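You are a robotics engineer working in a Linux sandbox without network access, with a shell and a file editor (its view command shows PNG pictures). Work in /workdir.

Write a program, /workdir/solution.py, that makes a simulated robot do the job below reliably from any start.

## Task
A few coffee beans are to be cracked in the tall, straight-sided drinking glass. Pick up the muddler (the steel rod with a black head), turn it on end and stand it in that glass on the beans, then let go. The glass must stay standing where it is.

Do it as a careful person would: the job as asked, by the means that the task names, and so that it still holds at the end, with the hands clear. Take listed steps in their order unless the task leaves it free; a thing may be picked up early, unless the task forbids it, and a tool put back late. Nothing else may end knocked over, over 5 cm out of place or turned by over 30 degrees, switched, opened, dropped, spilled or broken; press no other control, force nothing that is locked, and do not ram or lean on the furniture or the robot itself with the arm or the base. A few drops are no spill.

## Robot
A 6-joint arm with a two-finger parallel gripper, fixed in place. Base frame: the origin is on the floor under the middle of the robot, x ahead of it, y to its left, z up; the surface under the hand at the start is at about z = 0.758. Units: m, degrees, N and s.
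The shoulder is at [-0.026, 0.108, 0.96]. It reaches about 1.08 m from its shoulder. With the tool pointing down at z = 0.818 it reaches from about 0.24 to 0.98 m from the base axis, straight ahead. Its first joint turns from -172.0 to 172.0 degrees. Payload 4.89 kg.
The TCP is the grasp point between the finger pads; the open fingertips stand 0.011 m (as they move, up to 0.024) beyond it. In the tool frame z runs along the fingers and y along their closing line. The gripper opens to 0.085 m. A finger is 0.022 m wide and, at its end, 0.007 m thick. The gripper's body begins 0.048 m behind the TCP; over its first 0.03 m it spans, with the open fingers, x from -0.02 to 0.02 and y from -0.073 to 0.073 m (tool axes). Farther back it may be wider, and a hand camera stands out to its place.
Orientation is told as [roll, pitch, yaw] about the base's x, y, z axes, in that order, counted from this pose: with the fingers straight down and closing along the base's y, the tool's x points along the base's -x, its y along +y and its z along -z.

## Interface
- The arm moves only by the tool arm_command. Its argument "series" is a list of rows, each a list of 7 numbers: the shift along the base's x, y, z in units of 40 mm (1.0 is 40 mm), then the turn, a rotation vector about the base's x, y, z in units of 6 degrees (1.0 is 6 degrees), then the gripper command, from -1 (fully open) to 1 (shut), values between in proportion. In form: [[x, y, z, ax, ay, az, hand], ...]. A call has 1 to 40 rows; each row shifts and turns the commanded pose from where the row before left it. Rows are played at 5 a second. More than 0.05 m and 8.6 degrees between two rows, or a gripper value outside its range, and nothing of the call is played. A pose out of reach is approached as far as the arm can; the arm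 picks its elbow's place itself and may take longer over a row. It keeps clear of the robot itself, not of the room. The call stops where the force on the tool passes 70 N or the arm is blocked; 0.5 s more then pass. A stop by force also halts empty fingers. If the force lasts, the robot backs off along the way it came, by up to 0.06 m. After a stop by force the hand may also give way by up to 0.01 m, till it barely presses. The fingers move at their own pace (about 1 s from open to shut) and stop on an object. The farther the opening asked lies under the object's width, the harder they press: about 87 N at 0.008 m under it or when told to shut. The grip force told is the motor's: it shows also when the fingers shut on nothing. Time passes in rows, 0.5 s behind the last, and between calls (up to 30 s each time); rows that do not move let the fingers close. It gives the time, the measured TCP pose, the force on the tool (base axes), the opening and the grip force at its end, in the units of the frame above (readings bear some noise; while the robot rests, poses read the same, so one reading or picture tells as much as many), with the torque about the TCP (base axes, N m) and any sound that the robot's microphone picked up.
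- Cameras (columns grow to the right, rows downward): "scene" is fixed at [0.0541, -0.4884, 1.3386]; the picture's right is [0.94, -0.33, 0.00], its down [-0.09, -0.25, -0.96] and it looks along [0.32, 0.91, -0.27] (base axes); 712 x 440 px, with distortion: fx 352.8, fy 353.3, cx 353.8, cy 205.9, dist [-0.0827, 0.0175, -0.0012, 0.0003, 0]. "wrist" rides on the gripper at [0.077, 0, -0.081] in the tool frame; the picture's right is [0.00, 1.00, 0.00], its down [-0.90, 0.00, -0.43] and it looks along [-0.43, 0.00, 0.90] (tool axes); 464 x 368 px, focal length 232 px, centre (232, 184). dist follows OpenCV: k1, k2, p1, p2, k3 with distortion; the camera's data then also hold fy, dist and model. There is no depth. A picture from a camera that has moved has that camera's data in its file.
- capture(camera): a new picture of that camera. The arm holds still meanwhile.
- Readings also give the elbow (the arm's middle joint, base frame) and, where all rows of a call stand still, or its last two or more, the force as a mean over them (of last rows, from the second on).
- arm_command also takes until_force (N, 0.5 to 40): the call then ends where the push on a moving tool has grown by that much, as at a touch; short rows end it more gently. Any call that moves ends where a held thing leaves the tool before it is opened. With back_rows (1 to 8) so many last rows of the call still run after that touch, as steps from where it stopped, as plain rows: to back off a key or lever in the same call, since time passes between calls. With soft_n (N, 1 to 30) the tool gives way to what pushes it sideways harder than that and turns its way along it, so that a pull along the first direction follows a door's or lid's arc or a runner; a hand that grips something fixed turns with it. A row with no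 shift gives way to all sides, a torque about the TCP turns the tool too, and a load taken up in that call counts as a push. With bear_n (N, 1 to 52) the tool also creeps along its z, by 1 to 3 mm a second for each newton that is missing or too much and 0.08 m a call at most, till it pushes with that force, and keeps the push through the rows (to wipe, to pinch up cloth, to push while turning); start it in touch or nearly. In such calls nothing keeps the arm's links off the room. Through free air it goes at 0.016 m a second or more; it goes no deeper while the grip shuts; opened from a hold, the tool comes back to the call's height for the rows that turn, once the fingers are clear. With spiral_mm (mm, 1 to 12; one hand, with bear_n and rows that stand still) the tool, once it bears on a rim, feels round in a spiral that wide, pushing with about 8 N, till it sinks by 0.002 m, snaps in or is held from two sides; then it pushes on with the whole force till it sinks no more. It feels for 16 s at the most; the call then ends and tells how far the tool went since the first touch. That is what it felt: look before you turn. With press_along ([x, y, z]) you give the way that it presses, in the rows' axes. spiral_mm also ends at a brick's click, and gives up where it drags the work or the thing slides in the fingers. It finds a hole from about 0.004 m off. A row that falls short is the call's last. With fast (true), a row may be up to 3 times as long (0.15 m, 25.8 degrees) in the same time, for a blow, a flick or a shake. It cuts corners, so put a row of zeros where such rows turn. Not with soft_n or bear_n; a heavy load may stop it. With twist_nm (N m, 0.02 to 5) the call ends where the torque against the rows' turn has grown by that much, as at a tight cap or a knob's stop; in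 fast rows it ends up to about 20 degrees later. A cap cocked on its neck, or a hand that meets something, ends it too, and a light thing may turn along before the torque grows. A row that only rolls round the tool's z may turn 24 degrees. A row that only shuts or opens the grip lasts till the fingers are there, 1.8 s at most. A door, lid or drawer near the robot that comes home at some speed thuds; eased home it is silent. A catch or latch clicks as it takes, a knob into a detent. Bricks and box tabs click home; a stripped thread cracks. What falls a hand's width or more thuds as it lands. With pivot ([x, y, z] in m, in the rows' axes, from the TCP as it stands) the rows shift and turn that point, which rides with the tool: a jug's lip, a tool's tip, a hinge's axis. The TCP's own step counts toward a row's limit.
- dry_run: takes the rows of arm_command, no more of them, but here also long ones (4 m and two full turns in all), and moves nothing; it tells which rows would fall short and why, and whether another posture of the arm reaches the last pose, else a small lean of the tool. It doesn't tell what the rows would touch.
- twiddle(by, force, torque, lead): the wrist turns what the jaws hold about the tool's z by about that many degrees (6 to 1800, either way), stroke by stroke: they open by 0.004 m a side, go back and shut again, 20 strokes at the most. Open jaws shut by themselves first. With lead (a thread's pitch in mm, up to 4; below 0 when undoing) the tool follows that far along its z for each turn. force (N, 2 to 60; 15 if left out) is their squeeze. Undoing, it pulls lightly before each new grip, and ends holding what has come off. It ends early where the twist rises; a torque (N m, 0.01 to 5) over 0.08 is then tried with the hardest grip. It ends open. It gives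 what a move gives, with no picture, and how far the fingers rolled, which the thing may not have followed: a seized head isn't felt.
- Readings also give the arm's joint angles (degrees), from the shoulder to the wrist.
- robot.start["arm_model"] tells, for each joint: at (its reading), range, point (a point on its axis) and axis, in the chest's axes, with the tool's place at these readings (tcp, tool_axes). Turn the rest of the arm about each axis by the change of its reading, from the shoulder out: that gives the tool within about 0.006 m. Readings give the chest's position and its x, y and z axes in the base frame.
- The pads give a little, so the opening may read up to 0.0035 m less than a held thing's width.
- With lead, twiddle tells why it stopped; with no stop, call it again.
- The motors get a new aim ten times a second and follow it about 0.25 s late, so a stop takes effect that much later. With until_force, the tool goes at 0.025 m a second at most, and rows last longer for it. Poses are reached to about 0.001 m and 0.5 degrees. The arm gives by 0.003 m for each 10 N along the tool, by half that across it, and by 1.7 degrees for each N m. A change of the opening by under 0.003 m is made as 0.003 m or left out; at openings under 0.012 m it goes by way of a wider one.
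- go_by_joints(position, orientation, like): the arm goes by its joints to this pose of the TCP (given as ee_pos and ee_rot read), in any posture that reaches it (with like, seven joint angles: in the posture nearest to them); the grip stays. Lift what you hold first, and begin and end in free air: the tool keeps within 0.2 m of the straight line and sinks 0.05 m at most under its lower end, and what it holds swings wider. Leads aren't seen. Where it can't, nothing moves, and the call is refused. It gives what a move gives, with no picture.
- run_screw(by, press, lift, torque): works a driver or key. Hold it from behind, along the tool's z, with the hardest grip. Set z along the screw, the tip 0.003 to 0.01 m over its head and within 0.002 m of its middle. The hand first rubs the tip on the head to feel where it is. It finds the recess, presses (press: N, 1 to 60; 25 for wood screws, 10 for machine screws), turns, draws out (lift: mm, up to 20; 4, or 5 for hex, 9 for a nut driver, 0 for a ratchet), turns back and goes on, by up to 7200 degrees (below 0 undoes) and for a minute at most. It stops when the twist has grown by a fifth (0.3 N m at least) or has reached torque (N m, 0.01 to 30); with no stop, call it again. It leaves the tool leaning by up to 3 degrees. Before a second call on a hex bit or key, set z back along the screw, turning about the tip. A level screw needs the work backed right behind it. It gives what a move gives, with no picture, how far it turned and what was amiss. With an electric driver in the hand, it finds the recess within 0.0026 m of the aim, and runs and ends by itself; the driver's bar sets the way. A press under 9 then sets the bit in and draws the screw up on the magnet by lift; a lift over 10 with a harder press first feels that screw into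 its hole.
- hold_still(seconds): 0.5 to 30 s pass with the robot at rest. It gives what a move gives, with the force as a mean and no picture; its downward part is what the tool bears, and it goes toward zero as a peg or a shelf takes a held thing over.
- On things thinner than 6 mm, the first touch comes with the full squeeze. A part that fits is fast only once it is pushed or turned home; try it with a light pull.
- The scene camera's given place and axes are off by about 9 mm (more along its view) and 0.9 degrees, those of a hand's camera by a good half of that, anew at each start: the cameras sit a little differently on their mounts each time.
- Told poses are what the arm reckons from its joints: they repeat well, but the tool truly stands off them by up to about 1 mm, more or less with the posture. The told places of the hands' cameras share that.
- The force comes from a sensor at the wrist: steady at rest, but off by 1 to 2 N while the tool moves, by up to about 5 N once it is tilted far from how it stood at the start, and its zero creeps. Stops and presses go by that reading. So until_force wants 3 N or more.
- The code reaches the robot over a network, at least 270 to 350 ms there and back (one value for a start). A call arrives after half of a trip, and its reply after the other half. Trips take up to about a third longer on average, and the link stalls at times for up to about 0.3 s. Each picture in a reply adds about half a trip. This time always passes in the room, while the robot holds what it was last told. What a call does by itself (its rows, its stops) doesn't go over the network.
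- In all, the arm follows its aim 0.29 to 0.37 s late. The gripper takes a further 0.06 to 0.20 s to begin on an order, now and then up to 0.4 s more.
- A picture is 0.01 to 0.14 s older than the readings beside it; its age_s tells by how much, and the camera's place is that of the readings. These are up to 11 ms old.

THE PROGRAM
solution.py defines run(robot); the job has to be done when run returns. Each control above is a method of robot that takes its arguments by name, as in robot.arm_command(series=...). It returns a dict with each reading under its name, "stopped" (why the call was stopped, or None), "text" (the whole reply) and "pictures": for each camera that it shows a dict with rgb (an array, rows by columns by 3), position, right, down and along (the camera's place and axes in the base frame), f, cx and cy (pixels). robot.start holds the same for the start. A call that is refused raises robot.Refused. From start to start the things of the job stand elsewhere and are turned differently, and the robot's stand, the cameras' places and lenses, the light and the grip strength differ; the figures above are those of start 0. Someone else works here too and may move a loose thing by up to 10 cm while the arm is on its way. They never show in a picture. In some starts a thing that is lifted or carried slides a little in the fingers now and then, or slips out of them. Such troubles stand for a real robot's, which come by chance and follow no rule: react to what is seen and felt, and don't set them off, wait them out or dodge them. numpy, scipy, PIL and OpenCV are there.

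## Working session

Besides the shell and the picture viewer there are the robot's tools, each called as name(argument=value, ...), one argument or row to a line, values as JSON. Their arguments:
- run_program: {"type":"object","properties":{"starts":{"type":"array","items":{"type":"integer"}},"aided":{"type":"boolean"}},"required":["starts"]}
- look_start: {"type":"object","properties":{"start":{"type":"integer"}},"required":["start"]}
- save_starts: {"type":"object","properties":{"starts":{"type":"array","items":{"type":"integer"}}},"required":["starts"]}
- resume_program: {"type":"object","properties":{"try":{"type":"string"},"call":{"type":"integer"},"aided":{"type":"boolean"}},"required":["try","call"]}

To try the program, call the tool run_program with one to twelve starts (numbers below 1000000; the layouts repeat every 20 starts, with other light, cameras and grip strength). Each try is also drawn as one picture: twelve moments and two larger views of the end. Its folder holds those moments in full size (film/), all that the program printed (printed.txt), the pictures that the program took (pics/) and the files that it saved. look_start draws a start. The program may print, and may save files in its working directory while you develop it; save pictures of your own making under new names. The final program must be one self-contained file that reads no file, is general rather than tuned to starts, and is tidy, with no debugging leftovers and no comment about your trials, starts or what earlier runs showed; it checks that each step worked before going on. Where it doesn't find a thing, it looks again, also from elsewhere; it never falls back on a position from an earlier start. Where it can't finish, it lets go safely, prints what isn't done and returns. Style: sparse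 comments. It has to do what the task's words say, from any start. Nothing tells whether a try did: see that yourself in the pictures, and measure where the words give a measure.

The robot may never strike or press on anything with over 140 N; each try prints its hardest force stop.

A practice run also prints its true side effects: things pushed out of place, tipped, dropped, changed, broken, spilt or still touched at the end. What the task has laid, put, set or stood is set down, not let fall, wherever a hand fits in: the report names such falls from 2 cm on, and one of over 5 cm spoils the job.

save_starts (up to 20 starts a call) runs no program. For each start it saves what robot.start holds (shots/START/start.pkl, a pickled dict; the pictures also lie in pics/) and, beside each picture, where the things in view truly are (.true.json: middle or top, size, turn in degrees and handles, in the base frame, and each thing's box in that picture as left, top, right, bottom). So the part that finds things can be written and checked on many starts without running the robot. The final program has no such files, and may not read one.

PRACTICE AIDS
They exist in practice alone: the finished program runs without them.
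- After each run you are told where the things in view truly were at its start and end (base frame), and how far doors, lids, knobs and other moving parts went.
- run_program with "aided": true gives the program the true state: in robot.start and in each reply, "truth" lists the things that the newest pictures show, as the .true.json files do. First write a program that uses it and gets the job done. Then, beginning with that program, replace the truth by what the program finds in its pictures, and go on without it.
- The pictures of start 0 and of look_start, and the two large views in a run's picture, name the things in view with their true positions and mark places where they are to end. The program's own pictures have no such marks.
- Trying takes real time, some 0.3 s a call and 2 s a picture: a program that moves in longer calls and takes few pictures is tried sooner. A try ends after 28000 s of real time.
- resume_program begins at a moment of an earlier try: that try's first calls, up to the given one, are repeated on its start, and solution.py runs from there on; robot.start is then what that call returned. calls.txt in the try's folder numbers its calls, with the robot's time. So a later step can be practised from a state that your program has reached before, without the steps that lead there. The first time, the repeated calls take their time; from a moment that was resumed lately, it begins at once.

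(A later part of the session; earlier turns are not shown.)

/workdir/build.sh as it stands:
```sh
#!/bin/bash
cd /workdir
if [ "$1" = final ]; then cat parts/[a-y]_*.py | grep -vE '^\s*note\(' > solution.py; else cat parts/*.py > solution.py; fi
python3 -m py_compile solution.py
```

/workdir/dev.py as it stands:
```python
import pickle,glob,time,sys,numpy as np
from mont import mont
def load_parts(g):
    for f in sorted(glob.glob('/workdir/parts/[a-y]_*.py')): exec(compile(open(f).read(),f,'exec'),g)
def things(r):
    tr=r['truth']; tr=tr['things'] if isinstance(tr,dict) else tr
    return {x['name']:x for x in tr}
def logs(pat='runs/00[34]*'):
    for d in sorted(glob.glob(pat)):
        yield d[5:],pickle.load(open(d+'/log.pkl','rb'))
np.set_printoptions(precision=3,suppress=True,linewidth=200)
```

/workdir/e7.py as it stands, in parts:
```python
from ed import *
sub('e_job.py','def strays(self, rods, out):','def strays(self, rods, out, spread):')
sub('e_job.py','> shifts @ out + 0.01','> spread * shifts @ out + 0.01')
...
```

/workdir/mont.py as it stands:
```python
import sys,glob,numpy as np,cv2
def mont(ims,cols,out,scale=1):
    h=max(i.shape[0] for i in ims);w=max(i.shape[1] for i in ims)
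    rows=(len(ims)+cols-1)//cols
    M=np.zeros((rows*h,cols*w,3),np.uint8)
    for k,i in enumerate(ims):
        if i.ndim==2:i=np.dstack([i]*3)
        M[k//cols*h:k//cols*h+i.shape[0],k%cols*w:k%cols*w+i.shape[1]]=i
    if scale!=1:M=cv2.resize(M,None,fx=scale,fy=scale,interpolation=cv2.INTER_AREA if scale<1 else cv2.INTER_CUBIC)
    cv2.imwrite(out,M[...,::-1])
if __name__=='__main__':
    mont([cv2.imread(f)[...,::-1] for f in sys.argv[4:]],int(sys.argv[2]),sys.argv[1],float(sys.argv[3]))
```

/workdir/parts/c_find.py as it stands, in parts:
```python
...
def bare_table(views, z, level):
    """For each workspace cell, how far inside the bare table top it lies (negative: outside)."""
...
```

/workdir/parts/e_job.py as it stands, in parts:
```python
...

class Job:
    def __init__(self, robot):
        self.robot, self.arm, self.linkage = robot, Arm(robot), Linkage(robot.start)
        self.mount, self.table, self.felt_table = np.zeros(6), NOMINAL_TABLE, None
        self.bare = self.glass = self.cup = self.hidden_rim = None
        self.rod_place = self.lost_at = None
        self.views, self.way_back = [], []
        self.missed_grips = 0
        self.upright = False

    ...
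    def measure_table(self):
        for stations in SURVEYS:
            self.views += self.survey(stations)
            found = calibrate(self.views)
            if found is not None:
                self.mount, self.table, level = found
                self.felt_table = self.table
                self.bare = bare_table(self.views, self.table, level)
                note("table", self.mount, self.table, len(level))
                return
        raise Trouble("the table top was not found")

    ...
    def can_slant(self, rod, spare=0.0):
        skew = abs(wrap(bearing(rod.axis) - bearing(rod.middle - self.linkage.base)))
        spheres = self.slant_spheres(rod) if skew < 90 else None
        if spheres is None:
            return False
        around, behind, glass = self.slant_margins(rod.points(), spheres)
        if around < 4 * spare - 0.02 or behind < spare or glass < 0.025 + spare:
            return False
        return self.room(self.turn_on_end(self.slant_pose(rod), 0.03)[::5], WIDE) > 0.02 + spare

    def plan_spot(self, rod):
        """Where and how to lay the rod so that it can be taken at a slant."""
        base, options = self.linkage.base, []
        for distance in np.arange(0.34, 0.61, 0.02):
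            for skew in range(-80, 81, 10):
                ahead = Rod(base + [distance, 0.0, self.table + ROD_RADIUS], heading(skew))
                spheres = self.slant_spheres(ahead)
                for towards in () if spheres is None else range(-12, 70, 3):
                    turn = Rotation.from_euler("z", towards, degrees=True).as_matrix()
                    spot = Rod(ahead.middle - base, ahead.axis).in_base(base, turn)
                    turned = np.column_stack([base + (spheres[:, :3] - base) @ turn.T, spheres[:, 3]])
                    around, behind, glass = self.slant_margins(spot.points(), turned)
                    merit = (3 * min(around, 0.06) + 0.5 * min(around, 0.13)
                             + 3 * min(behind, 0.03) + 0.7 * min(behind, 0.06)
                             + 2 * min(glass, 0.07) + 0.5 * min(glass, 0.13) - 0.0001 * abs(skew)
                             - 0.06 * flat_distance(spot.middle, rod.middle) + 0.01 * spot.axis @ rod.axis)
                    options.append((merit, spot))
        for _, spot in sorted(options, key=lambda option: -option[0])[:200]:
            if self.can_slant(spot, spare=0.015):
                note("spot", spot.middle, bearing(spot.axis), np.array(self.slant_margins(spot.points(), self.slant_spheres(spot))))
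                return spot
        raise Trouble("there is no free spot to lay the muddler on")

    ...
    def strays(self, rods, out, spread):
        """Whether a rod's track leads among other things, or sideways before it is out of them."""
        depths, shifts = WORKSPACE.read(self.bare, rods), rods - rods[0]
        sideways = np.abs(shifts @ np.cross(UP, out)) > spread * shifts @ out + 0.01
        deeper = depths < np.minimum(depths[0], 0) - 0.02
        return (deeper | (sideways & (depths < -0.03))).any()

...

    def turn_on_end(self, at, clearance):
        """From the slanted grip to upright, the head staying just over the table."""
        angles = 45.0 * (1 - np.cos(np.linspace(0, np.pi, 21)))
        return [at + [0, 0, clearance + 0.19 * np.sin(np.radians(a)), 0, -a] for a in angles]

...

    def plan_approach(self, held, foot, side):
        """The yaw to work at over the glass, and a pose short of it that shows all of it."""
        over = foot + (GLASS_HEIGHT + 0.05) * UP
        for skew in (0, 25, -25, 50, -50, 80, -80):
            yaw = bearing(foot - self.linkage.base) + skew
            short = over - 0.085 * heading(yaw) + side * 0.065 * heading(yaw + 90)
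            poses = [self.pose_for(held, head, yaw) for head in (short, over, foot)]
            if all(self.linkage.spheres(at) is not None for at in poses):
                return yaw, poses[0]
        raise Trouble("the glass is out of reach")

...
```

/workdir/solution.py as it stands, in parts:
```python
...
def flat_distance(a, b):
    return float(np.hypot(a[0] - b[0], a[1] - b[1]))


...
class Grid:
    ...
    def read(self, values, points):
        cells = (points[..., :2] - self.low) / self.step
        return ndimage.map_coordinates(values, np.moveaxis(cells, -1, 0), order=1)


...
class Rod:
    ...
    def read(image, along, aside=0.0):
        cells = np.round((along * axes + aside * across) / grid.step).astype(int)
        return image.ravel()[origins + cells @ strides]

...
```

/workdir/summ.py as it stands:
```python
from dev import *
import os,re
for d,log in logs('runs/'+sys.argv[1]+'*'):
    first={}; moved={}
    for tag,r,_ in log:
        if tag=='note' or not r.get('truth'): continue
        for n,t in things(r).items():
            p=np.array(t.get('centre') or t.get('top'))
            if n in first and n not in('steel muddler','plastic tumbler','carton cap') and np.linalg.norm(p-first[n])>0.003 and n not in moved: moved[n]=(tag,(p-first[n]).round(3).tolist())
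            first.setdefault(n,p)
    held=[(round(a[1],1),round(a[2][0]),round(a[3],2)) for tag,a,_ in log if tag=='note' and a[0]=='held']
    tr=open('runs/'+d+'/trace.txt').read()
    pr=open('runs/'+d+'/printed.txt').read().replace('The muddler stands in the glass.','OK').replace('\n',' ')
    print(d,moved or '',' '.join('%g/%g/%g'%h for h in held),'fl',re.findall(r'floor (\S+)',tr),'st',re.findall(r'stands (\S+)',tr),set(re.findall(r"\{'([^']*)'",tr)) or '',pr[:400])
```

```bash
cd /workdir && python3 summ.py 016; python3 audit.py 016
```

```text
016_start504  -0.3/1/0.68 -0.1/1/0.66 -1/4/0.65 fl ['-0.001'] st ['0.9544']  OK 
016_start601  -0.1/-1/0.69 -0.2/0/0.6 -1/3/0.6 fl ['0.0012'] st ['0.9303']  OK 
016_start603  1.1/-5/0.7 0.9/-4/0.7 -0.1/0/0.66 fl ['0.0039'] st ['0.9548']  OK 
016_start604  0.5/-1/0.79 0.9/-3/0.81 0.6/-3/0.77 fl ['0.0082'] st ['0.9091']  OK 
016_start606  0.6/-4/0.73 -0.6/4/0.65 0.1/-1/0.71 fl ['0.0053'] st ['0.792']  OK 
016_start608  0.2/-4/0.69 0.9/-8/0.76 2.6/-13/0.58 fl ['0.0129', '0.0127'] st ['0.8935']  OK 
016_start612  -0.4/1/0.66 -0.3/0/0.65 -0.2/-1/0.65 fl ['0.0048'] st ['0.8435']  OK 
016_start614  0.5/-3/0.7 -0.1/0/0.69 0.2/-2/0.76 fl ['0.0069'] st ['0.868']  OK 
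016_start615  0.7/-5/0.71 0.7/-5/0.85 -0.3/-2/0.61 fl ['0.0052'] st ['0.9712']  OK 
016_start617  -0.2/2/0.76 -0.8/5/0.63 -0.2/1/0.52 fl ['0.0038'] st ['0.6536']  OK 
016_start618  0.4/-1/0.76 -1.3/8/0.77 -0.7/4/0.76 fl ['-0.0004'] st ['0.8956']  OK 
016_start619 {'serving glass': ('look_down_on', [0.003, 0.001, 0.0]), 'tall glass': ('look_down_on', [0.003, 0.001, 0.0])} 0.1/-3/0.81 0.8/-6/0.7 0.2/-4/0.63 fl ['0.0072'] st ['0.7059']  OK 
016_start504 (0.2, [-0.11, -0.05]) hand-clear plastic cup 20 grip; rod-clear plastic cup 28 lay_on_bare_table; hand-tall glass 25 withdraw
016_start601 (0.06, [-0.06, -0.02]) hand-clear plastic cup 19 grip; rod-clear plastic cup 27 lay_on_bare_table; hand-tall glass 26 withdraw
016_start603 (0.2, [-0.11, -0.04]) hand-clear plastic cup 20 grip; rod-clear plastic cup 32 lay_on_bare_table; hand-tall glass 26 withdraw
016_start604 (0.2, [-0.06, -0.02]) hand-clear plastic cup 20 grip; rod-clear plastic cup 29 lay_on_bare_table; hand-tall glass 27 withdraw
016_start606 (0.06, [0.0, 0.0]) hand-clear plastic cup 21 grip; rod-clear plastic cup 33 lay_on_bare_table; hand-tall glass 26 withdraw
016_start608 (0.06, [0.0, 0.0]) hand-clear plastic cup 20 grip; arm-tall glass 34 grip; rod-clear plastic cup 30 lay_on_bare_table; hand-tall glass 21 withdraw
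016_start612 (0.2, [-0.11, -0.04]) hand-clear plastic cup 21 grip; rod-clear plastic cup 34 lay_on_bare_table; hand-tall glass 26 withdraw
016_start614 (0.06, [-0.11, -0.05]) hand-clear plastic cup 21 grip; rod-clear plastic cup 31 lay_on_bare_table; hand-tall glass 27 withdraw
016_start615 (0.2, [0.0, 0.0]) hand-clear plastic cup 19 grip; rod-clear plastic cup 29 lay_on_bare_table; hand-tall glass 25 withdraw
016_start617 (0.06, [0.0, 0.0]) hand-clear plastic cup 20 grip; rod-clear plastic cup 29 lay_on_bare_table; hand-tall glass 27 withdraw
016_start618 (0.06, [-0.06, -0.02]) hand-clear plastic cup 20 grip; arm-tall glass 34 grip; rod-clear plastic cup 31 lay_on_bare_table; hand-tall glass 26 withdraw
016_start619 (0.06, [-0.08, -0.03]) hand-clear plastic cup 19 grip; rod-clear plastic cup 30 lay_on_bare_table; hand-tall glass 25 withdraw
```

```bash
cd /workdir && cat parts/b_view.py parts/c_find.py
```

```text
# ---------------------------------------------------------------- pictures

class View:
    """A picture of the hand camera with its pose."""

    def __init__(self, picture, reading, mount=np.zeros(6)):
        self.rgb = np.asarray(picture["rgb"]).astype(np.float32)
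        self.told_position = np.array(picture["position"], float)
        self.told_axes = np.column_stack([picture[k] for k in ("right", "down", "along")])
        self.f = float(picture["f"])
        self.centre = np.array([picture["cx"], picture["cy"]], float) - 0.5
        self.tcp, self.tool = tool_pose(reading)
        self.opening = reading["gripper_width"]
        self.remount(mount)
        self.mask_fingers()

    def remount(self, mount):
        """Apply the mount's error: a turn and a shift in the camera's own axes."""
        self.axes = self.told_axes @ Rotation.from_rotvec(mount[:3]).as_matrix()
        self.position = self.told_position + self.told_axes @ mount[3:6]

    def mask_fingers(self):
        half, tip = self.opening / 2, fingertip(self.opening)
        outline = np.array([[0.011, half, tip], [0.011, half + 0.008, tip],
                            [0.014, half + 0.022, tip - 0.035], [0.014, half + 0.04, tip - 0.045],
                            [0.02, 0.073, -0.05], [0.02, min(half, 0.012), -0.065],
                            [0.014, half - 0.002, tip - 0.045]])
        outline = np.vstack([outline, outline * [-1, 1, 1]])
        hidden = np.zeros(self.rgb.shape[:2], np.uint8)
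        for side in (-1, 1):
            pixels = self.project(self.tcp + (outline * [1, side, 1]) @ self.tool.T)
            for part in ([0, 1, 2, 6], [2, 3, 4, 5, 6]):
                corners = pixels[part + [k + 7 for k in part]].astype(np.int32)
                cv2.fillConvexPoly(hidden, cv2.convexHull(corners), 1)
        self.free = shrink(hidden == 0, 5)

    def project(self, points):
        local = (points - self.position) @ self.axes
        return self.centre + self.f * local[..., :2] / np.maximum(local[..., 2:], 1e-3)

    def rays(self, pixels):
        flat = (pixels - self.centre) / self.f
        return np.concatenate([flat, np.ones_like(flat[..., :1])], -1) @ self.axes.T

    def on_plane(self, pixels, z):
        rays = self.rays(pixels)
        return self.position + rays * (z - self.position[2]) / np.minimum(rays[..., 2:], -1e-3)

    def sample(self, points):
        """Colours at a 2-D array of points, and which of the points are in sight."""
        pixels = np.clip(self.project(points), -1e4, 1e4).astype(np.float32)
        colours = cv2.remap(self.rgb, pixels, None, cv2.INTER_LINEAR,
                            borderMode=cv2.BORDER_REPLICATE)
        seen = cv2.remap(self.free.astype(np.uint8), pixels, None, cv2.INTER_NEAREST)
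        return colours, seen > 0


class Grid:
    """A level raster in the base frame; rows run along x and columns along y."""

    def __init__(self, low, high, step):
        self.low, self.step = np.array(low[:2], float), step
        self.xy = np.stack(np.meshgrid(np.arange(low[0], high[0], step),
                                       np.arange(low[1], high[1], step), indexing="ij"), -1)
        self.shape = self.xy.shape[:2]

    @classmethod
    def around(cls, point, reach, step):
        return cls(point[:2] - reach, point[:2] + reach, step)

    def points(self, z):
        return np.dstack([self.xy, np.full(self.shape, z)])

    def read(self, values, points):
        cells = (points[..., :2] - self.low) / self.step
        return ndimage.map_coordinates(values, np.moveaxis(cells, -1, 0), order=1)


WORKSPACE = Grid((0.0, -0.55), (1.15, 0.9), 0.002)


def blur(image, sigma):
    return cv2.GaussianBlur(image, (0, 0), sigma)


def shrink(mask, cells):
    return cv2.erode(mask.astype(np.uint8), np.ones((2 * cells + 1,) * 2, np.uint8)) > 0


def log_grey(colours):
    return np.log(colours.mean(-1) + 12.0)


def match_surface(views, z):
    """Pixel pairs between the views, found by matching patches of their top-down images."""
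    points, half, slack = WORKSPACE.points(z), 12, 12
    layers = []
    for view in views:
        colours, seen = view.sample(points)
        grey = log_grey(colours)
        near = np.linalg.norm(points - view.position, axis=-1) < 0.7
        layers.append((blur(grey, 0.8) - blur(grey, 5), shrink(seen & near, half + 4)))
    pairs, reach = [], half + slack
    for i, (first, first_seen) in enumerate(layers):
        for j, (second, second_seen) in enumerate(layers[:i]):
            found = []
            for r in range(reach, WORKSPACE.shape[0] - reach - 1, 12):
                for c in range(reach, WORKSPACE.shape[1] - reach - 1, 12):
                    if not (first_seen[r, c] and second_seen[r, c]):
                        continue
                    fit = cv2.matchTemplate(
                        second[r - reach:r + reach + 1, c - reach:c + reach + 1],
                        first[r - half:r + half + 1, c - half:c + half + 1], cv2.TM_CCOEFF_NORMED)
                    peak = subcell_peak(fit)
                    if peak is not None and fit.max() > 0.6:
                        shift = at_height((peak - slack) * WORKSPACE.step, 0.0)
                        found.append((points[r, c], points[r, c] + shift))
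            if found:
                a, b = np.array(found).transpose(1, 0, 2)
                pairs.append((views[i], views[i].project(a), views[j], views[j].project(b)))
    return pairs


def subcell_peak(values):
    r, c = np.unravel_index(values.argmax(), values.shape)
    if not (0 < r < values.shape[0] - 1 and 0 < c < values.shape[1] - 1):
        return None
    v = values[r - 1:r + 2, c - 1:c + 2].astype(float)
    slope = np.array([v[2, 1] - v[0, 1], v[1, 2] - v[1, 0]]) / 2
    mixed = (v[2, 2] + v[0, 0] - v[0, 2] - v[2, 0]) / 4
    bend = np.array([[v[2, 1] + v[0, 1] - 2 * v[1, 1], mixed],
                     [mixed, v[1, 2] + v[1, 0] - 2 * v[1, 1]]])
    if np.linalg.eigvalsh(bend)[1] > -0.005:
        return None
    return np.array([r, c]) - np.clip(np.linalg.solve(bend, slope), -1, 1)


def calibrate(views):
    """The camera mount's error, the table's height, and points found to lie on the table."""
    spread = np.array([0.008] * 3 + [0.004, 0.004, 0.005, 0.05])
    fit = np.zeros(7)

    def spots(scaled):
        for view in views:
            view.remount(scaled * spread)
        z = NOMINAL_TABLE + scaled[6] * spread[6]
        return (np.vstack([a.on_plane(pa, z) for a, pa, _, _ in pairs]),
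                np.vstack([b.on_plane(pb, z) for _, _, b, pb in pairs]))

    def misfit(scaled, noise):
        a, b = spots(scaled)
        gaps = (a - b)[:, :2] / noise
        size = np.sum(gaps ** 2, 1, keepdims=True) + 1e-12
        return np.concatenate([(gaps * np.sqrt(np.log1p(size) / size)).ravel(), scaled])

    for _ in range(2):
        pairs = match_surface(views, NOMINAL_TABLE + fit[6] * spread[6])
        if not pairs:
            return None
        for noise in (0.004, 0.001):
            fit = least_squares(misfit, fit, args=(noise,), max_nfev=30).x
        a, b = spots(fit)
        for view in views:
            view.mask_fingers()
    level = a[np.linalg.norm(a - b, axis=1) < 0.002]
    if len(level) < 40:
        return None
    return (fit * spread)[:6], NOMINAL_TABLE + fit[6] * spread[6], level


# ---------------------------------------------------------------- finding things

class Rod:
    """The muddler: its middle, and its direction from the head to the steel end."""

    def __init__(self, middle, axis):
        self.middle, self.axis = middle, axis

    @classmethod
    def from_neck(cls, neck, axis):
        return cls(neck + (ROD_LENGTH / 2 - HEAD_LENGTH) * axis, axis)

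    @property
    def head(self):
        return self.at(-ROD_LENGTH / 2)

    def at(self, distance):
        return self.middle + np.multiply.outer(distance, self.axis)

    def points(self):
        return self.at(np.linspace(-0.5, 0.5, 9) * ROD_LENGTH)

    def in_tool(self, tcp, tool):
        return Rod((self.middle - tcp) @ tool, self.axis @ tool)

    def in_base(self, tcp, tool):
        return Rod(tcp + tool @ self.middle, tool @ self.axis)


def bare_table(views, z, level):
    """For each workspace cell, how far inside the bare table top it lies (negative: outside)."""
    tints = []
    for view in views:
        colours, seen = view.sample(level[:, None] + 0.004 * circle(6))
        mean, seen = np.log(colours.mean(1) + 5), seen.all(1)
        tints.append(np.ma.array(mean[:, 0] - mean[:, 2], mask=~seen))
    tint = np.ma.median(np.ma.array(tints), axis=0)
    wood = level[(np.abs(tint - np.ma.median(tint)) < 0.25).filled(False)]
    crowded = (np.linalg.norm(wood[:, None] - wood, axis=-1) < 0.055).sum(1) >= 6
    cells = np.round((wood[crowded, :2] - WORKSPACE.low) / WORKSPACE.step).astype(int)
    empty = np.ones(WORKSPACE.shape, bool)
    empty[cells[:, 0], cells[:, 1]] = False

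    def depth(mask):
        return ndimage.distance_transform_edt(mask) * WORKSPACE.step

    bare = depth(depth(empty) < 0.13) > 0.12
    return depth(bare) - depth(~bare)


def circle(count):
    return np.array([heading(a) for a in np.arange(count) * 360.0 / count])


def shifted(image, offset, step):
    move = np.array([[1, 0, offset[1] / step], [0, 1, offset[0] / step]])
    return cv2.warpAffine(image, move, image.shape[::-1],
                          flags=cv2.INTER_LINEAR | cv2.WARP_INVERSE_MAP)


def rim_map(views, grid, z, radius, dark=True, width=0.003):
    """How well a thin level ring about each cell shows in the views, from -1 to 1."""
    total, count, spokes = np.zeros(grid.shape), np.zeros(grid.shape), circle(48)
    for view in views:
        colours, seen = view.sample(grid.points(z))
        grey = blur(log_grey(colours), 0.0008 / grid.step) * (1 if dark else -1)
        seen = shrink(seen, 2).astype(np.float32)
        for spoke in spokes[:24]:
            one, other = (shifted(grey, s * width * spoke, grid.step) for s in (-1, 1))
            line = (one + other) / 2 - 0.25 * np.abs(one - other) - grey
            line = np.tanh(line / 0.06) * seen
            for side in (-1, 1):
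                total += shifted(line, side * radius * spoke, grid.step)
                count += shifted(seen, side * radius * spoke, grid.step)
    return total / np.maximum(count + 0.1 * len(spokes), 0.8 * len(spokes))


def bean_map(views, grid, table):
    """How well a dark heap about each cell shows in the views, from -1 to 1."""
    total, count = np.zeros(grid.shape), np.zeros(grid.shape)
    for view in views:
        colours, seen = view.sample(grid.points(table + 0.02))
        grey = blur(log_grey(colours), 0.007 / grid.step)
        around = np.sort([shifted(grey, 0.045 * spoke, grid.step) for spoke in circle(8)], axis=0)
        seen = shrink(seen, int(0.015 / grid.step))
        total += np.tanh((around[1] - grey) / 0.25) * seen
        count += seen
    return total / (count + 0.2)


def best_cell(grid, score, z):
    cell = np.unravel_index(score.argmax(), score.shape)
    return at_height(grid.xy[cell], z), cell


def find_rim(views, table, near, reach):
    """The glass's foot as told by its rim alone, and how clearly the rim shows."""
    grid = Grid.around(near, reach + 0.04, 0.001)
    rim = rim_map(views, grid, table + GLASS_HEIGHT, GLASS_RADIUS)
    rim[np.linalg.norm(grid.xy - near[:2], axis=-1) > reach] = -1
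    foot, cell = best_cell(grid, rim, table)
    return foot, rim[cell]


def track_rim(views, table, last):
    """The glass's foot anew; a faint rim counts only where the glass was last seen."""
    foot, rim = find_rim(views, table, last, 0.02)
    note("rim", foot, rim)
    return foot if rim > (0.12 if flat_distance(foot, last) < 0.004 else 0.28) else None


def glass_guesses(views, table, near=None, count=1):
    """Likely feet of the glass: a rim of its size and height, with beans beneath."""
    grid = WORKSPACE if near is None else Grid.around(near, 0.19, 0.0015)
    beans = ndimage.maximum_filter(bean_map(views, grid, table), 5)
    score = rim_map(views, grid, table + GLASS_HEIGHT, GLASS_RADIUS) + 0.4 * beans
    for _ in range(count):
        foot, cell = best_cell(grid, score, table)
        foot, rim = find_rim(views, table, foot, 0.005)
        note("glass", foot, rim, beans[cell])
        yield foot, rim, beans[cell]
        score[np.linalg.norm(grid.xy - foot[:2], axis=-1) < 0.08] = -2


def find_glass(view, table, near):
    """The glass's foot if a rim shows, and whether the beans beneath make it sure."""
    (foot, rim, beans), = glass_guesses([view], table, near)
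    sure = rim > 0.3 and beans > 0.2 and rim + 0.4 * beans > 0.58
    return foot if sure or max(rim, rim + 0.4 * beans) > 0.45 else None, sure


def find_cup(views, table, near):
    """The foot of the clear plastic cup, if it stands near."""
    grid = Grid.around(near, 0.25, 0.002)
    rim = rim_map(views, grid, table + CUP_HEIGHT, CUP_RADIUS, dark=False, width=0.005)
    foot, cell = best_cell(grid, rim, table)
    note("cup", foot, rim[cell])
    return foot if rim[cell] > 0.4 else None


def guess_rod(view, grid, z):
    """The best match for a dark head on a pale shaft that lies level at height z."""
    colours, seen = view.sample(grid.points(z))
    colours = blur(colours, 0.0025 / grid.step)
    pale, bright = np.log(colours.min(-1) + 20), np.log(colours.max(-1) + 12)
    dark = (blur(bright, 0.018 / grid.step) - bright > 0.2) & seen
    heads = np.argwhere(dark[::2, ::2]) * 2
    if not len(heads):
        return -1.0, None
    axes = circle(180)[:, :2]
    across = axes @ [[0, 1], [-1, 0]]
    border = int(0.24 / grid.step)
    pale, bright, seen = (np.pad(a, border) for a in (pale, bright, seen))
    strides = np.array([pale.shape[1], 1])
    origins = ((heads + border) @ strides)[:, None]

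    def read(image, along, aside=0.0):
        cells = np.round((along * axes + aside * across) / grid.step).astype(int)
        return image.ravel()[origins + cells @ strides]

    shaft = np.array([
        read(seen, s) * np.tanh((read(pale, s) - np.maximum(read(pale, s, 0.017),
                                                           read(pale, s, -0.017))) / 0.35)
        for s in np.linspace(0.024, 0.18, 9)])
    head = np.maximum(read(bright, -0.004), read(bright, 0.005))
    beside = np.minimum(read(bright, 0, 0.02), read(bright, 0, -0.02))
    score = (0.5 * shaft.mean(0) + 0.1 * np.sort(shaft, axis=0)[1]
             + 0.15 * np.tanh((beside - head) / 0.4)
             + 0.15 * np.tanh((read(bright, 0.023) - head) / 0.7)
             + 0.1 * np.tanh((read(pale, 0.18) - read(pale, 0.222)) / 0.35))
    which, turn = np.unravel_index(score.argmax(), score.shape)
    axis = at_height(axes[turn], 0.0)
    neck = at_height(grid.xy[tuple(heads[which])], z) + HEAD_LENGTH / 2 * axis
    return float(score.max()), Rod.from_neck(neck, axis)


def refine_rod(view, rod):
    """Centre the rod on its straightened image, and its neck on the step from black to steel."""
    along, aside = np.arange(-0.03, 0.175, 0.001), np.linspace(-0.02, 0.02, 41)
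    for _ in range(3):
        neck, left = rod.head + HEAD_LENGTH * rod.axis, np.cross(UP, rod.axis)
        colours, _ = view.sample(neck + along[:, None, None] * rod.axis + aside[:, None] * left)
        bands = [(-0.012, -colours[11:25].max(-1).mean(0), 2.0)]
        bands += [(along[k + 10], np.log(colours[k:k + 20].min(-1).mean(0) + 20), 1.0)
                  for k in range(40, 200, 20)]
        offsets = []
        for _, profile, _ in bands:
            ground = max(profile[:6].mean(), profile[-6:].mean())
            body = np.clip((profile - ground) / (profile.max() - ground + 1e-6) - 0.15, 0, 0.3)
            offsets.append(body @ aside / (body.sum() + 1e-6))
        slope, offset = np.polyfit([b[0] for b in bands], offsets, 1, w=[b[2] for b in bands])
        neck, axis = neck + offset * left, unit(rod.axis + slope * left)
        sight = view.position - neck
        crest = neck + 0.9 * ROD_RADIUS * unit(sight - (sight @ axis) * axis)
        colours, _ = view.sample(crest + along[15:46, None, None] * axis + aside[14:27, None] * left)
        rise = ndimage.gaussian_filter1d(log_grey(colours.mean(1)), 1.5, order=1)
        rod = Rod.from_neck(neck + along[15 + rise.argmax()] * axis, axis)
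    return rod


def rod_guesses(views, table):
    guesses = [guess_rod(view, WORKSPACE, table + ROD_RADIUS) for view in views]
    note("rods", [(round(g[0], 2), g[1] and g[1].middle[:2]) for g in guesses])
    return [rod for score, rod in sorted(guesses, key=lambda guess: -guess[0]) if score > 0.65]


def find_lying_rod(view, table, near):
    grid = Grid.around(near, 0.3, 0.002)
    for height in (ROD_RADIUS, ROD_RADIUS + 0.025):
        score, rod = guess_rod(view, grid, table + height)
        note("rod", score, rod and rod.middle)
        if score > 0.76:
            return refine_rod(view, rod)
    return None


def find_held_rod(view, gripped):
    """The rod in the tool's frame after it may have slid or swung between the pads."""
    pinch = gripped.at(-gripped.middle[0] / gripped.axis[0])
    length = np.linalg.norm(gripped.head - pinch)
    angle = np.arctan2(-gripped.axis[0], -gripped.axis[2])
    eye = (view.position - view.tcp) @ view.tool
    grey = blur(np.sqrt(view.rgb.max(-1) + 4), 0.6)
    arc = np.radians(np.linspace(-84, 84, 15))[:, None]

    def place(trials):
        swing, slide, aside = trials.T
        axis = -np.stack([np.sin(angle + swing), 0 * swing, np.cos(angle + swing)], -1)
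        head = pinch * [1, 0, 1] - (length + slide)[:, None] * axis + np.outer(aside, [0, 1, 0])
        return head, axis

    def contrast(trials):
        head, axis = (a[:, None] for a in place(trials))
        side = unit(np.cross(axis, eye - head))
        ring = HEAD_RADIUS * (np.sin(arc) * side + np.cos(arc) * np.cross(side, axis))
        flanks = head + np.linspace(0.008, 0.022, 4)[:, None] * axis
        edges = []
        for line, sign in ((head + 0.002 * axis + ring, 1), (head + HEAD_LENGTH * axis + ring, -1),
                           (flanks + HEAD_RADIUS * side, 1), (flanks - HEAD_RADIUS * side, -1)):
            pixels = view.project(view.tcp + line @ view.tool.T)
            outward = sign * unit(np.gradient(pixels, axis=1)) @ [[0, 1], [-1, 0]]
            outer, inner = (ndimage.map_coordinates(grey, (pixels + k * outward).T[::-1], order=1,
                                                    mode="nearest").T for k in (1.0, -1.0))
            edges.append(np.tanh((outer - inner) / 2.0))
        return np.hstack([edges[0], edges[1][:, 3:-3], edges[2], edges[3]]).mean(1)

    best = np.array([-0.112, 0.012, 0.0])
    for spans, counts in (((0.448, 0.028, 0.006), (129, 9, 9)), ((0.04, 0.012, 0.0015), (41, 25, 7))):
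        steps = [np.linspace(-s, s, n) for s, n in zip(spans, counts)]
        trials = best + np.stack(np.meshgrid(*steps), -1).reshape(-1, 3)
        seen = contrast(trials)
        unlikely = 0.25 * np.abs(trials[:, 0]) + 0.6 * np.abs(trials[:, 1])
        choice = (seen * (1 - unlikely)).argmax()
        best = trials[choice]
    note("held", np.degrees(best[0]), best[1:] * 1000, seen[choice])
    if seen[choice] < 0.38:
        return None
    (head,), (axis,) = place(best[None])
    return Rod(head + ROD_LENGTH / 2 * axis, axis)


def cap_map(views, grid, z):
    """How well the rod's bright end cap shows about each cell in the views, from -1 to 1."""
    edges = []
    for view in views:
        colours, seen = view.sample(grid.points(z))
        pale = blur(np.log(colours.min(-1) + 50), 0.001 / grid.step)
        for spoke in circle(24):
            inner, outer = (shifted(pale, radius * spoke, grid.step) for radius in (0.009, 0.0145))
            edges.append(np.tanh((inner - outer) / 0.25) * seen)
    return np.mean(edges, axis=0)


def find_standing_rod(views, table, near):
    """The rod on its head on the table: its end cap straight above a dark spot."""
    grid = Grid.around(near, 0.22, 0.001)
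    cap = cap_map(views, grid, table + ROD_LENGTH - 0.004)
    cap[np.linalg.norm(grid.xy - near[:2], axis=-1) > 0.19] = -1
    foot, cell = best_cell(grid, cap, table)
    contrasts = []
    for view in views:
        front = unit((view.position - foot) * [1, 1, 0])
        side = np.cross(UP, front)
        spots = np.array([[0.012 * front, 0.032 * front, 0.022 * side, -0.022 * side]])
        grey = log_grey(view.sample(foot + HEAD_LENGTH / 2 * UP + spots)[0])[0]
        contrasts.append(np.median(grey[1:]) - grey[0])
    note("standing", foot, cap[cell], np.array(contrasts))
    if cap[cell] < 0.6 or np.median(contrasts) < 0.2:
        return None
    return Rod(foot + ROD_LENGTH / 2 * UP, UP)


def rod_stands_in(views, foot):
    """Whether the rod's end cap shows at one place over the glass in all the views."""
    grid = Grid.around(foot, 0.075, 0.001)
    over = np.linalg.norm(grid.xy - foot[:2], axis=-1) < 0.048
    tops = foot[2] + GLASS_FLOOR + ROD_LENGTH + np.arange(-0.015, 0.025, 0.003)
    cap = max(cap_map(views, grid, z)[over].max() for z in tops)
    note("stands", cap)
    return cap > 0.58


def stirs(before, after, point):
    """Whether two views from one pose differ round the point."""
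    points = Grid.around(point, 0.07, 0.001).points(point[2])
    change = blur(log_grey(after.sample(points)[0]) - log_grey(before.sample(points)[0]), 2.5)
    note("stirs", np.abs(change - np.median(change)).max())
    return np.abs(change - np.median(change)).max() > 0.1
```

View /workdir/runs/016_start504/film.png

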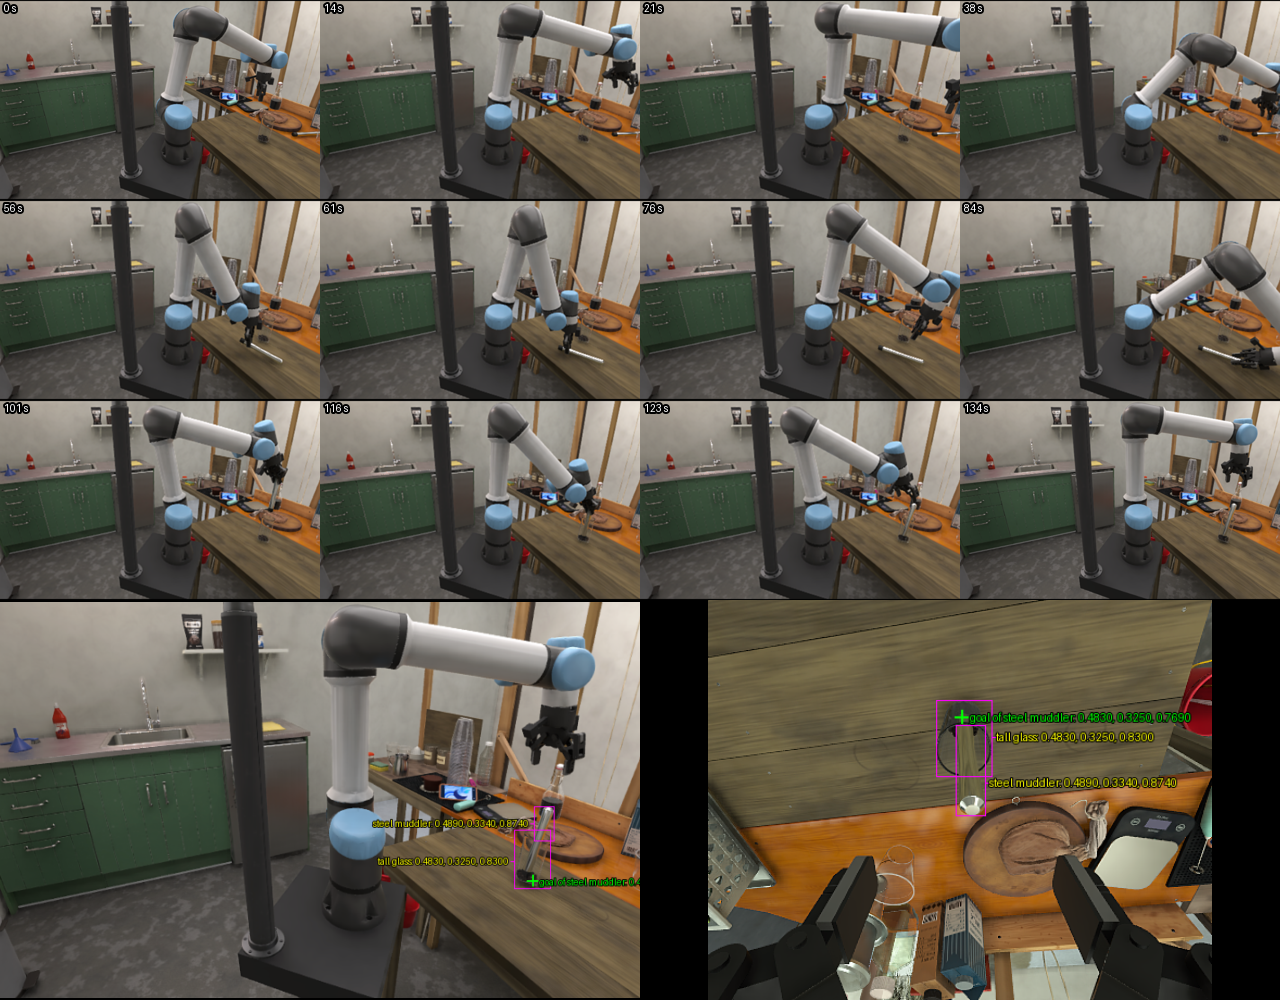

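```bash
cd /workdir && tail -42 runs/016_start619/trace.txt | cut -c1-220; ls runs/016_start617/pics | tail -12; cat dev.py
```

```text
rod 0.944 [0.5266 0.1753 0.7828]
cup [ 0.7521 -0.0284  0.7703] 0.2686
  move 19 74.9 [0.5218, 0.2173, 0.9214] [0.4, 15.1, 99.8] [0.6, 0.2, 0.1] 0.0524 0.1  
cap look_closely ([0.528, 0.179, 0.781], 11.0, 90) ([0.759, 0.061, 0.782], -66.0, None)
rod 0.96 [0.5287 0.173  0.7828]
  move 14 79.1 [0.5135, 0.2527, 0.8411] [0.3, 59.9, 101.4] [0.5, 0.4, -0.2] 0.0524 0.0  
  move 23 83.2 [0.5139, 0.253, 0.788] [0.2, 59.9, 101.4] [0.4, 0.2, 0.4] 0.0524 0.1 stopped in row 16: the force on the tool changed by as much as was asked; the commanded pose now lies on the r 
touch 0.0003
  move 1 84.3 [0.5125, 0.2521, 0.7898] [0.2, 59.8, 101.4] [0.6, 0.4, -0.3] 0.0524 0.0  
  move 1 86.2 [0.5125, 0.2519, 0.7909] [0.4, 59.9, 101.9] [0.4, -0.3, 2.0] 0.0239 72.3  
  move 26 92.3 [0.5128, 0.2524, 1.0154] [0.2, -29.9, 101.3] [0.0, 0.2, -1.5] 0.0239 73.2  
  move 23 97.8 [0.6568, 0.1164, 1.1498] [0.2, -30.0, 4.9] [0.3, -0.5, -2.8] 0.0239 72.8  
cap aim_over_glass ([0.667, 0.117, 1.075], -168.0, 0) ([0.759, 0.061, 0.782], -66.0, None)
glass [0.757  0.0605 0.7703] 0.6583 0.8049
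held 0.1146 [-3.  -1.5] 0.8062
  move 5 100.4 [0.7469, 0.0604, 1.1319] [0.2, -30.0, 5.0] [0.3, -0.5, -2.3] 0.0239 72.5  
cap centre_in_rim ([0.757, 0.061, 1.057], -168.0, 0) ([0.759, 0.061, 0.782], -66.0, None)
rim [0.756  0.0595 0.7703] 0.5821
held 0.8021 [-6. -1.] 0.7001
  move 1 102.1 [0.7458, 0.0592, 1.1195] [0.0, -30.6, 5.0] [0.9, -0.6, -2.5] 0.0239 73.0  
  move 14 105.8 [0.7463, 0.0589, 1.0593] [0.0, -30.6, 5.0] [0.4, -0.4, -2.4] 0.0239 72.7  
cap centre_in_rim ([0.757, 0.06, 0.984], -168.0, 1) ([0.759, 0.061, 0.782], -66.0, None)
rim [0.756  0.0605 0.7703] 0.5565
held 0.2292 [-4.  -0.5] 0.6333
  move 1 107.5 [0.7461, 0.0592, 1.0609] [0.1, -30.1, 5.0] [0.4, -0.6, -2.5] 0.0239 72.3  
  move 40 114.3 [0.7462, 0.0594, 0.9652] [0.0, -30.1, 5.0] [0.5, -0.9, 0.1] 0.0236 73.0 stopped in row 30: the force on the tool changed by as much as was asked; the commanded pose now lies on the r 
  hold 115.6 [0.4, -0.7, -0.3] 0.0236
floor 0.0072
  move 1 117.3 [0.746, 0.0594, 0.9644] [0.1, -30.1, 5.0] [0.1, -0.5, -0.9] 0.0304 0.1  
  move 1 119.3 [0.746, 0.0594, 0.9645] [0.1, -30.1, 5.0] [0.2, -0.6, -1.1] 0.0849 0.0  
  move 5 121.2 [0.7011, 0.056, 1.0426] [0.1, -30.2, 5.0] [0.6, -0.5, -1.5] 0.0849 0.0  
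  move 6 123.3 [0.7486, 0.0, 1.1189] [-0.3, -7.0, 5.2] [0.7, -0.1, -0.5] 0.0849 0.0  
cap look_down_on ([0.772, 0.064, 0.887], -179.0, 13) ([0.762, 0.062, 0.782], -66.0, None)
  move 6 125.9 [0.7382, 0.12, 1.1194] [-0.4, -7.0, 5.2] [0.4, -0.1, -0.5] 0.0849 0.1  
cap look_down_on ([0.772, 0.064, 0.887], -179.0, 13) ([0.762, 0.062, 0.782], -66.0, None)
  move 4 128.1 [0.7463, 0.0598, 1.119] [-0.2, -6.5, 5.1] [0.4, 0.0, -0.2] 0.0849 0.0  
cap look_down_on ([0.772, 0.064, 0.887], -179.0, 13) ([0.762, 0.062, 0.782], -66.0, None)
rim [0.76   0.0605 0.7703] 0.6212
stands 0.7059
  hold 131.7 [0.4, 0.2, -0.2] 0.0849
cap await_rest ([0.772, 0.064, 0.887], -179.0, 13) ([0.762, 0.062, 0.782], -66.0, None)
stirs 0.0846
057_wrist.json
057_wrist.png
061_wrist.json
061_wrist.png
071_wrist.json
071_wrist.png
073_wrist.json
073_wrist.png
076_wrist.json
076_wrist.png
078_wrist.json
078_wrist.png
import pickle,glob,time,sys,numpy as np
from mont import mont
def load_parts(g):
    for f in sorted(glob.glob('/workdir/parts/[a-y]_*.py')): exec(compile(open(f).read(),f,'exec'),g)
def things(r):
    tr=r['truth']; tr=tr['things'] if isinstance(tr,dict) else tr
    return {x['name']:x for x in tr}
def logs(pat='runs/00[34]*'):
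    for d in sorted(glob.glob(pat)):
        yield d[5:],pickle.load(open(d+'/log.pkl','rb'))
np.set_printoptions(precision=3,suppress=True,linewidth=200)
```

```bash
cd /workdir && ./build.sh final && wc -l solution.py && (python3 -m pyflakes solution.py || true); (python3 -m pycodestyle --max-line-length=110 solution.py 2>&1 | head); grep -nE 'note|truth|pickle|open\(|#' solution.py; awk 'length>105{print FILENAME": "FNR": "length}' solution.py
python3 - <<'E'
import ast,re,collections
src=open('/workdir/solution.py').read(); t=ast.parse(src)
words=collections.Counter(re.findall(r'[A-Za-z_]\w*',src))
for n in ast.walk(t):
    if isinstance(n,(ast.FunctionDef,ast.ClassDef)) and words[n.name]<2: print('unused def',n.name)
    if isinstance(n,ast.FunctionDef):
        st={x.id for x in ast.walk(n) if isinstance(x,ast.Name) and isinstance(x.ctx,ast.Store)}|{a.arg for a in n.args.args}
        ld={x.id for x in ast.walk(n) if isinstance(x,ast.Name) and isinstance(x.ctx,ast.Load)}
        if st-ld-{'_'}: print(n.name,st-ld-{'_'})
print([w for w,c in words.items() if w.isupper() and c<2])
print(re.findall(r'\n{4,}',src))
E
```

```text
1265 solution.py
python3.13: No module named pycodestyle
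80:# ---------------------------------------------------------------- pictures
250:# ---------------------------------------------------------------- finding things
550:# ---------------------------------------------------------------- the arm
711:# ---------------------------------------------------------------- the job
720:# Bearing and distance from the arm's base, turn away from that bearing, pitch.
745:    # ------------------------------------------------------------ looking
869:    # ------------------------------------------------------------ planning
1027:    # ------------------------------------------------------------ handling
solution.py: 953: 107
bare_table {'z'}
turn_on_end {'self'}
pose_for {'self'}
['D', 'BORDER_REPLICATE', 'INTER_NEAREST', 'TM_CCOEFF_NORMED', 'WARP_INVERSE_MAP']
[]
python3.13: No module named pyflakes
```

```bash
cd /workdir && cp -r parts parts_bak016 && python3 - <<'E'
import re
def rd(f): return open('parts/'+f).read()
def wr(f,s): open('parts/'+f,'w').write(s)
c=rd('c_find.py'); e=rd('e_job.py')
c=c.replace('def bare_table(views, z, level):','def bare_table(views, level):')
e=e.replace('bare_table(self.views, self.table, level)','bare_table(self.views, level)')
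c=c.replace('''        steps = [np.linspace(-s, s, n) for s, n in zip(spans, counts)]
        trials = best + np.stack(np.meshgrid(*steps), -1).reshape(-1, 3)''','''        ranges = [np.linspace(-s, s, n) for s, n in zip(spans, counts)]
        trials = best + np.stack(np.meshgrid(*ranges), -1).reshape(-1, 3)''')
a=e.index('    def turn_on_end(self'); b=e.index('    def plan_approach(self')
blk=e[a:b]; e=e[:a]+e[b:]
blk='\n'.join(l[4:] for l in blk.split('\n')).replace('(self, ','(').replace('\n\ndef','\n\n\ndef')
e=e.replace('class Job:',blk+'\nclass Job:').replace('self.turn_on_end','turn_on_end').replace('self.pose_for','pose_for')
e=e.replace('''        return (deeper | (sideways''','''        return (deeper | (sideways''')
e=e.replace('''                             - 0.06 * flat_distance(spot.middle, rod.middle) + 0.01 * spot.axis @ rod.axis)''','''                             - 0.06 * flat_distance(spot.middle, rod.middle)
                             + 0.01 * spot.axis @ rod.axis)''')
wr('c_find.py',c); wr('e_job.py',e)
E
./build.sh final && sed -n 708,765p solution.py && diff -r parts parts_bak016 | grep -c '^[<>]'
```

```text
        self.set_fingers(0.03, opening)


# ---------------------------------------------------------------- the job

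SLANT = 60.0
SLANT_GRIP = 0.075
NARROW, WIDE = 0.042, 0.052
LOOK_HEIGHT = 0.29
HIGH_CARRY = 0.28
TIP_CLEARANCE = 0.0025

# Bearing and distance from the arm's base, turn away from that bearing, pitch.
SURVEYS = (
    [(-2, 0.48, 25, 8), (2, 0.60, -10, -18), (30, 0.62, -5, -18), (42, 0.50, 15, -10),
     (52, 0.42, -30, 10), (22, 0.42, 0, 8)],
    [(-20, 0.58, 0, 0), (10, 0.70, 20, -10), (28, 0.72, 0, -5), (48, 0.66, -10, -5),
     (66, 0.45, 0, 5), (35, 0.40, 10, 22), (5, 0.42, -10, 15)],
)


def touch_height(pitch, opening):
    """The TCP's height over a surface that the fingertips touch."""
    lean = np.radians(abs(pitch))
    return fingertip(opening) * np.cos(lean) + 0.011 * np.sin(lean)


def turn_on_end(at, clearance):
    """From the slanted grip to upright, the head staying just over the table."""
    angles = 45.0 * (1 - np.cos(np.linspace(0, np.pi, 21)))
    return [at + [0, 0, clearance + 0.19 * np.sin(np.radians(a)), 0, -a] for a in angles]


def pose_for(held, head, yaw):
    """The pose that holds the rod upright with its head at that point."""
    pitch = -np.degrees(np.arctan2(-held.axis[0], -held.axis[2]))
    return pose(head - tool_axes(yaw, pitch) @ held.head, yaw, pitch)


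class Job:
    def __init__(self, robot):
        self.robot, self.arm, self.linkage = robot, Arm(robot), Linkage(robot.start)
        self.mount, self.table, self.felt_table = np.zeros(6), NOMINAL_TABLE, None
        self.bare = self.glass = self.cup = self.hidden_rim = None
        self.rod_place = self.lost_at = None
        self.views, self.way_back = [], []
        self.missed_grips = 0
        self.upright = False

    # ------------------------------------------------------------ looking

    def view(self):
        picture = self.robot.capture(camera="wrist")["pictures"]["wrist"]
        return View(picture, self.arm.reading, self.mount)

    def rise(self, height=LOOK_HEIGHT - 0.02):
        missing = self.table + height - self.arm.pose[2]
        if missing > 0.002:
49
```

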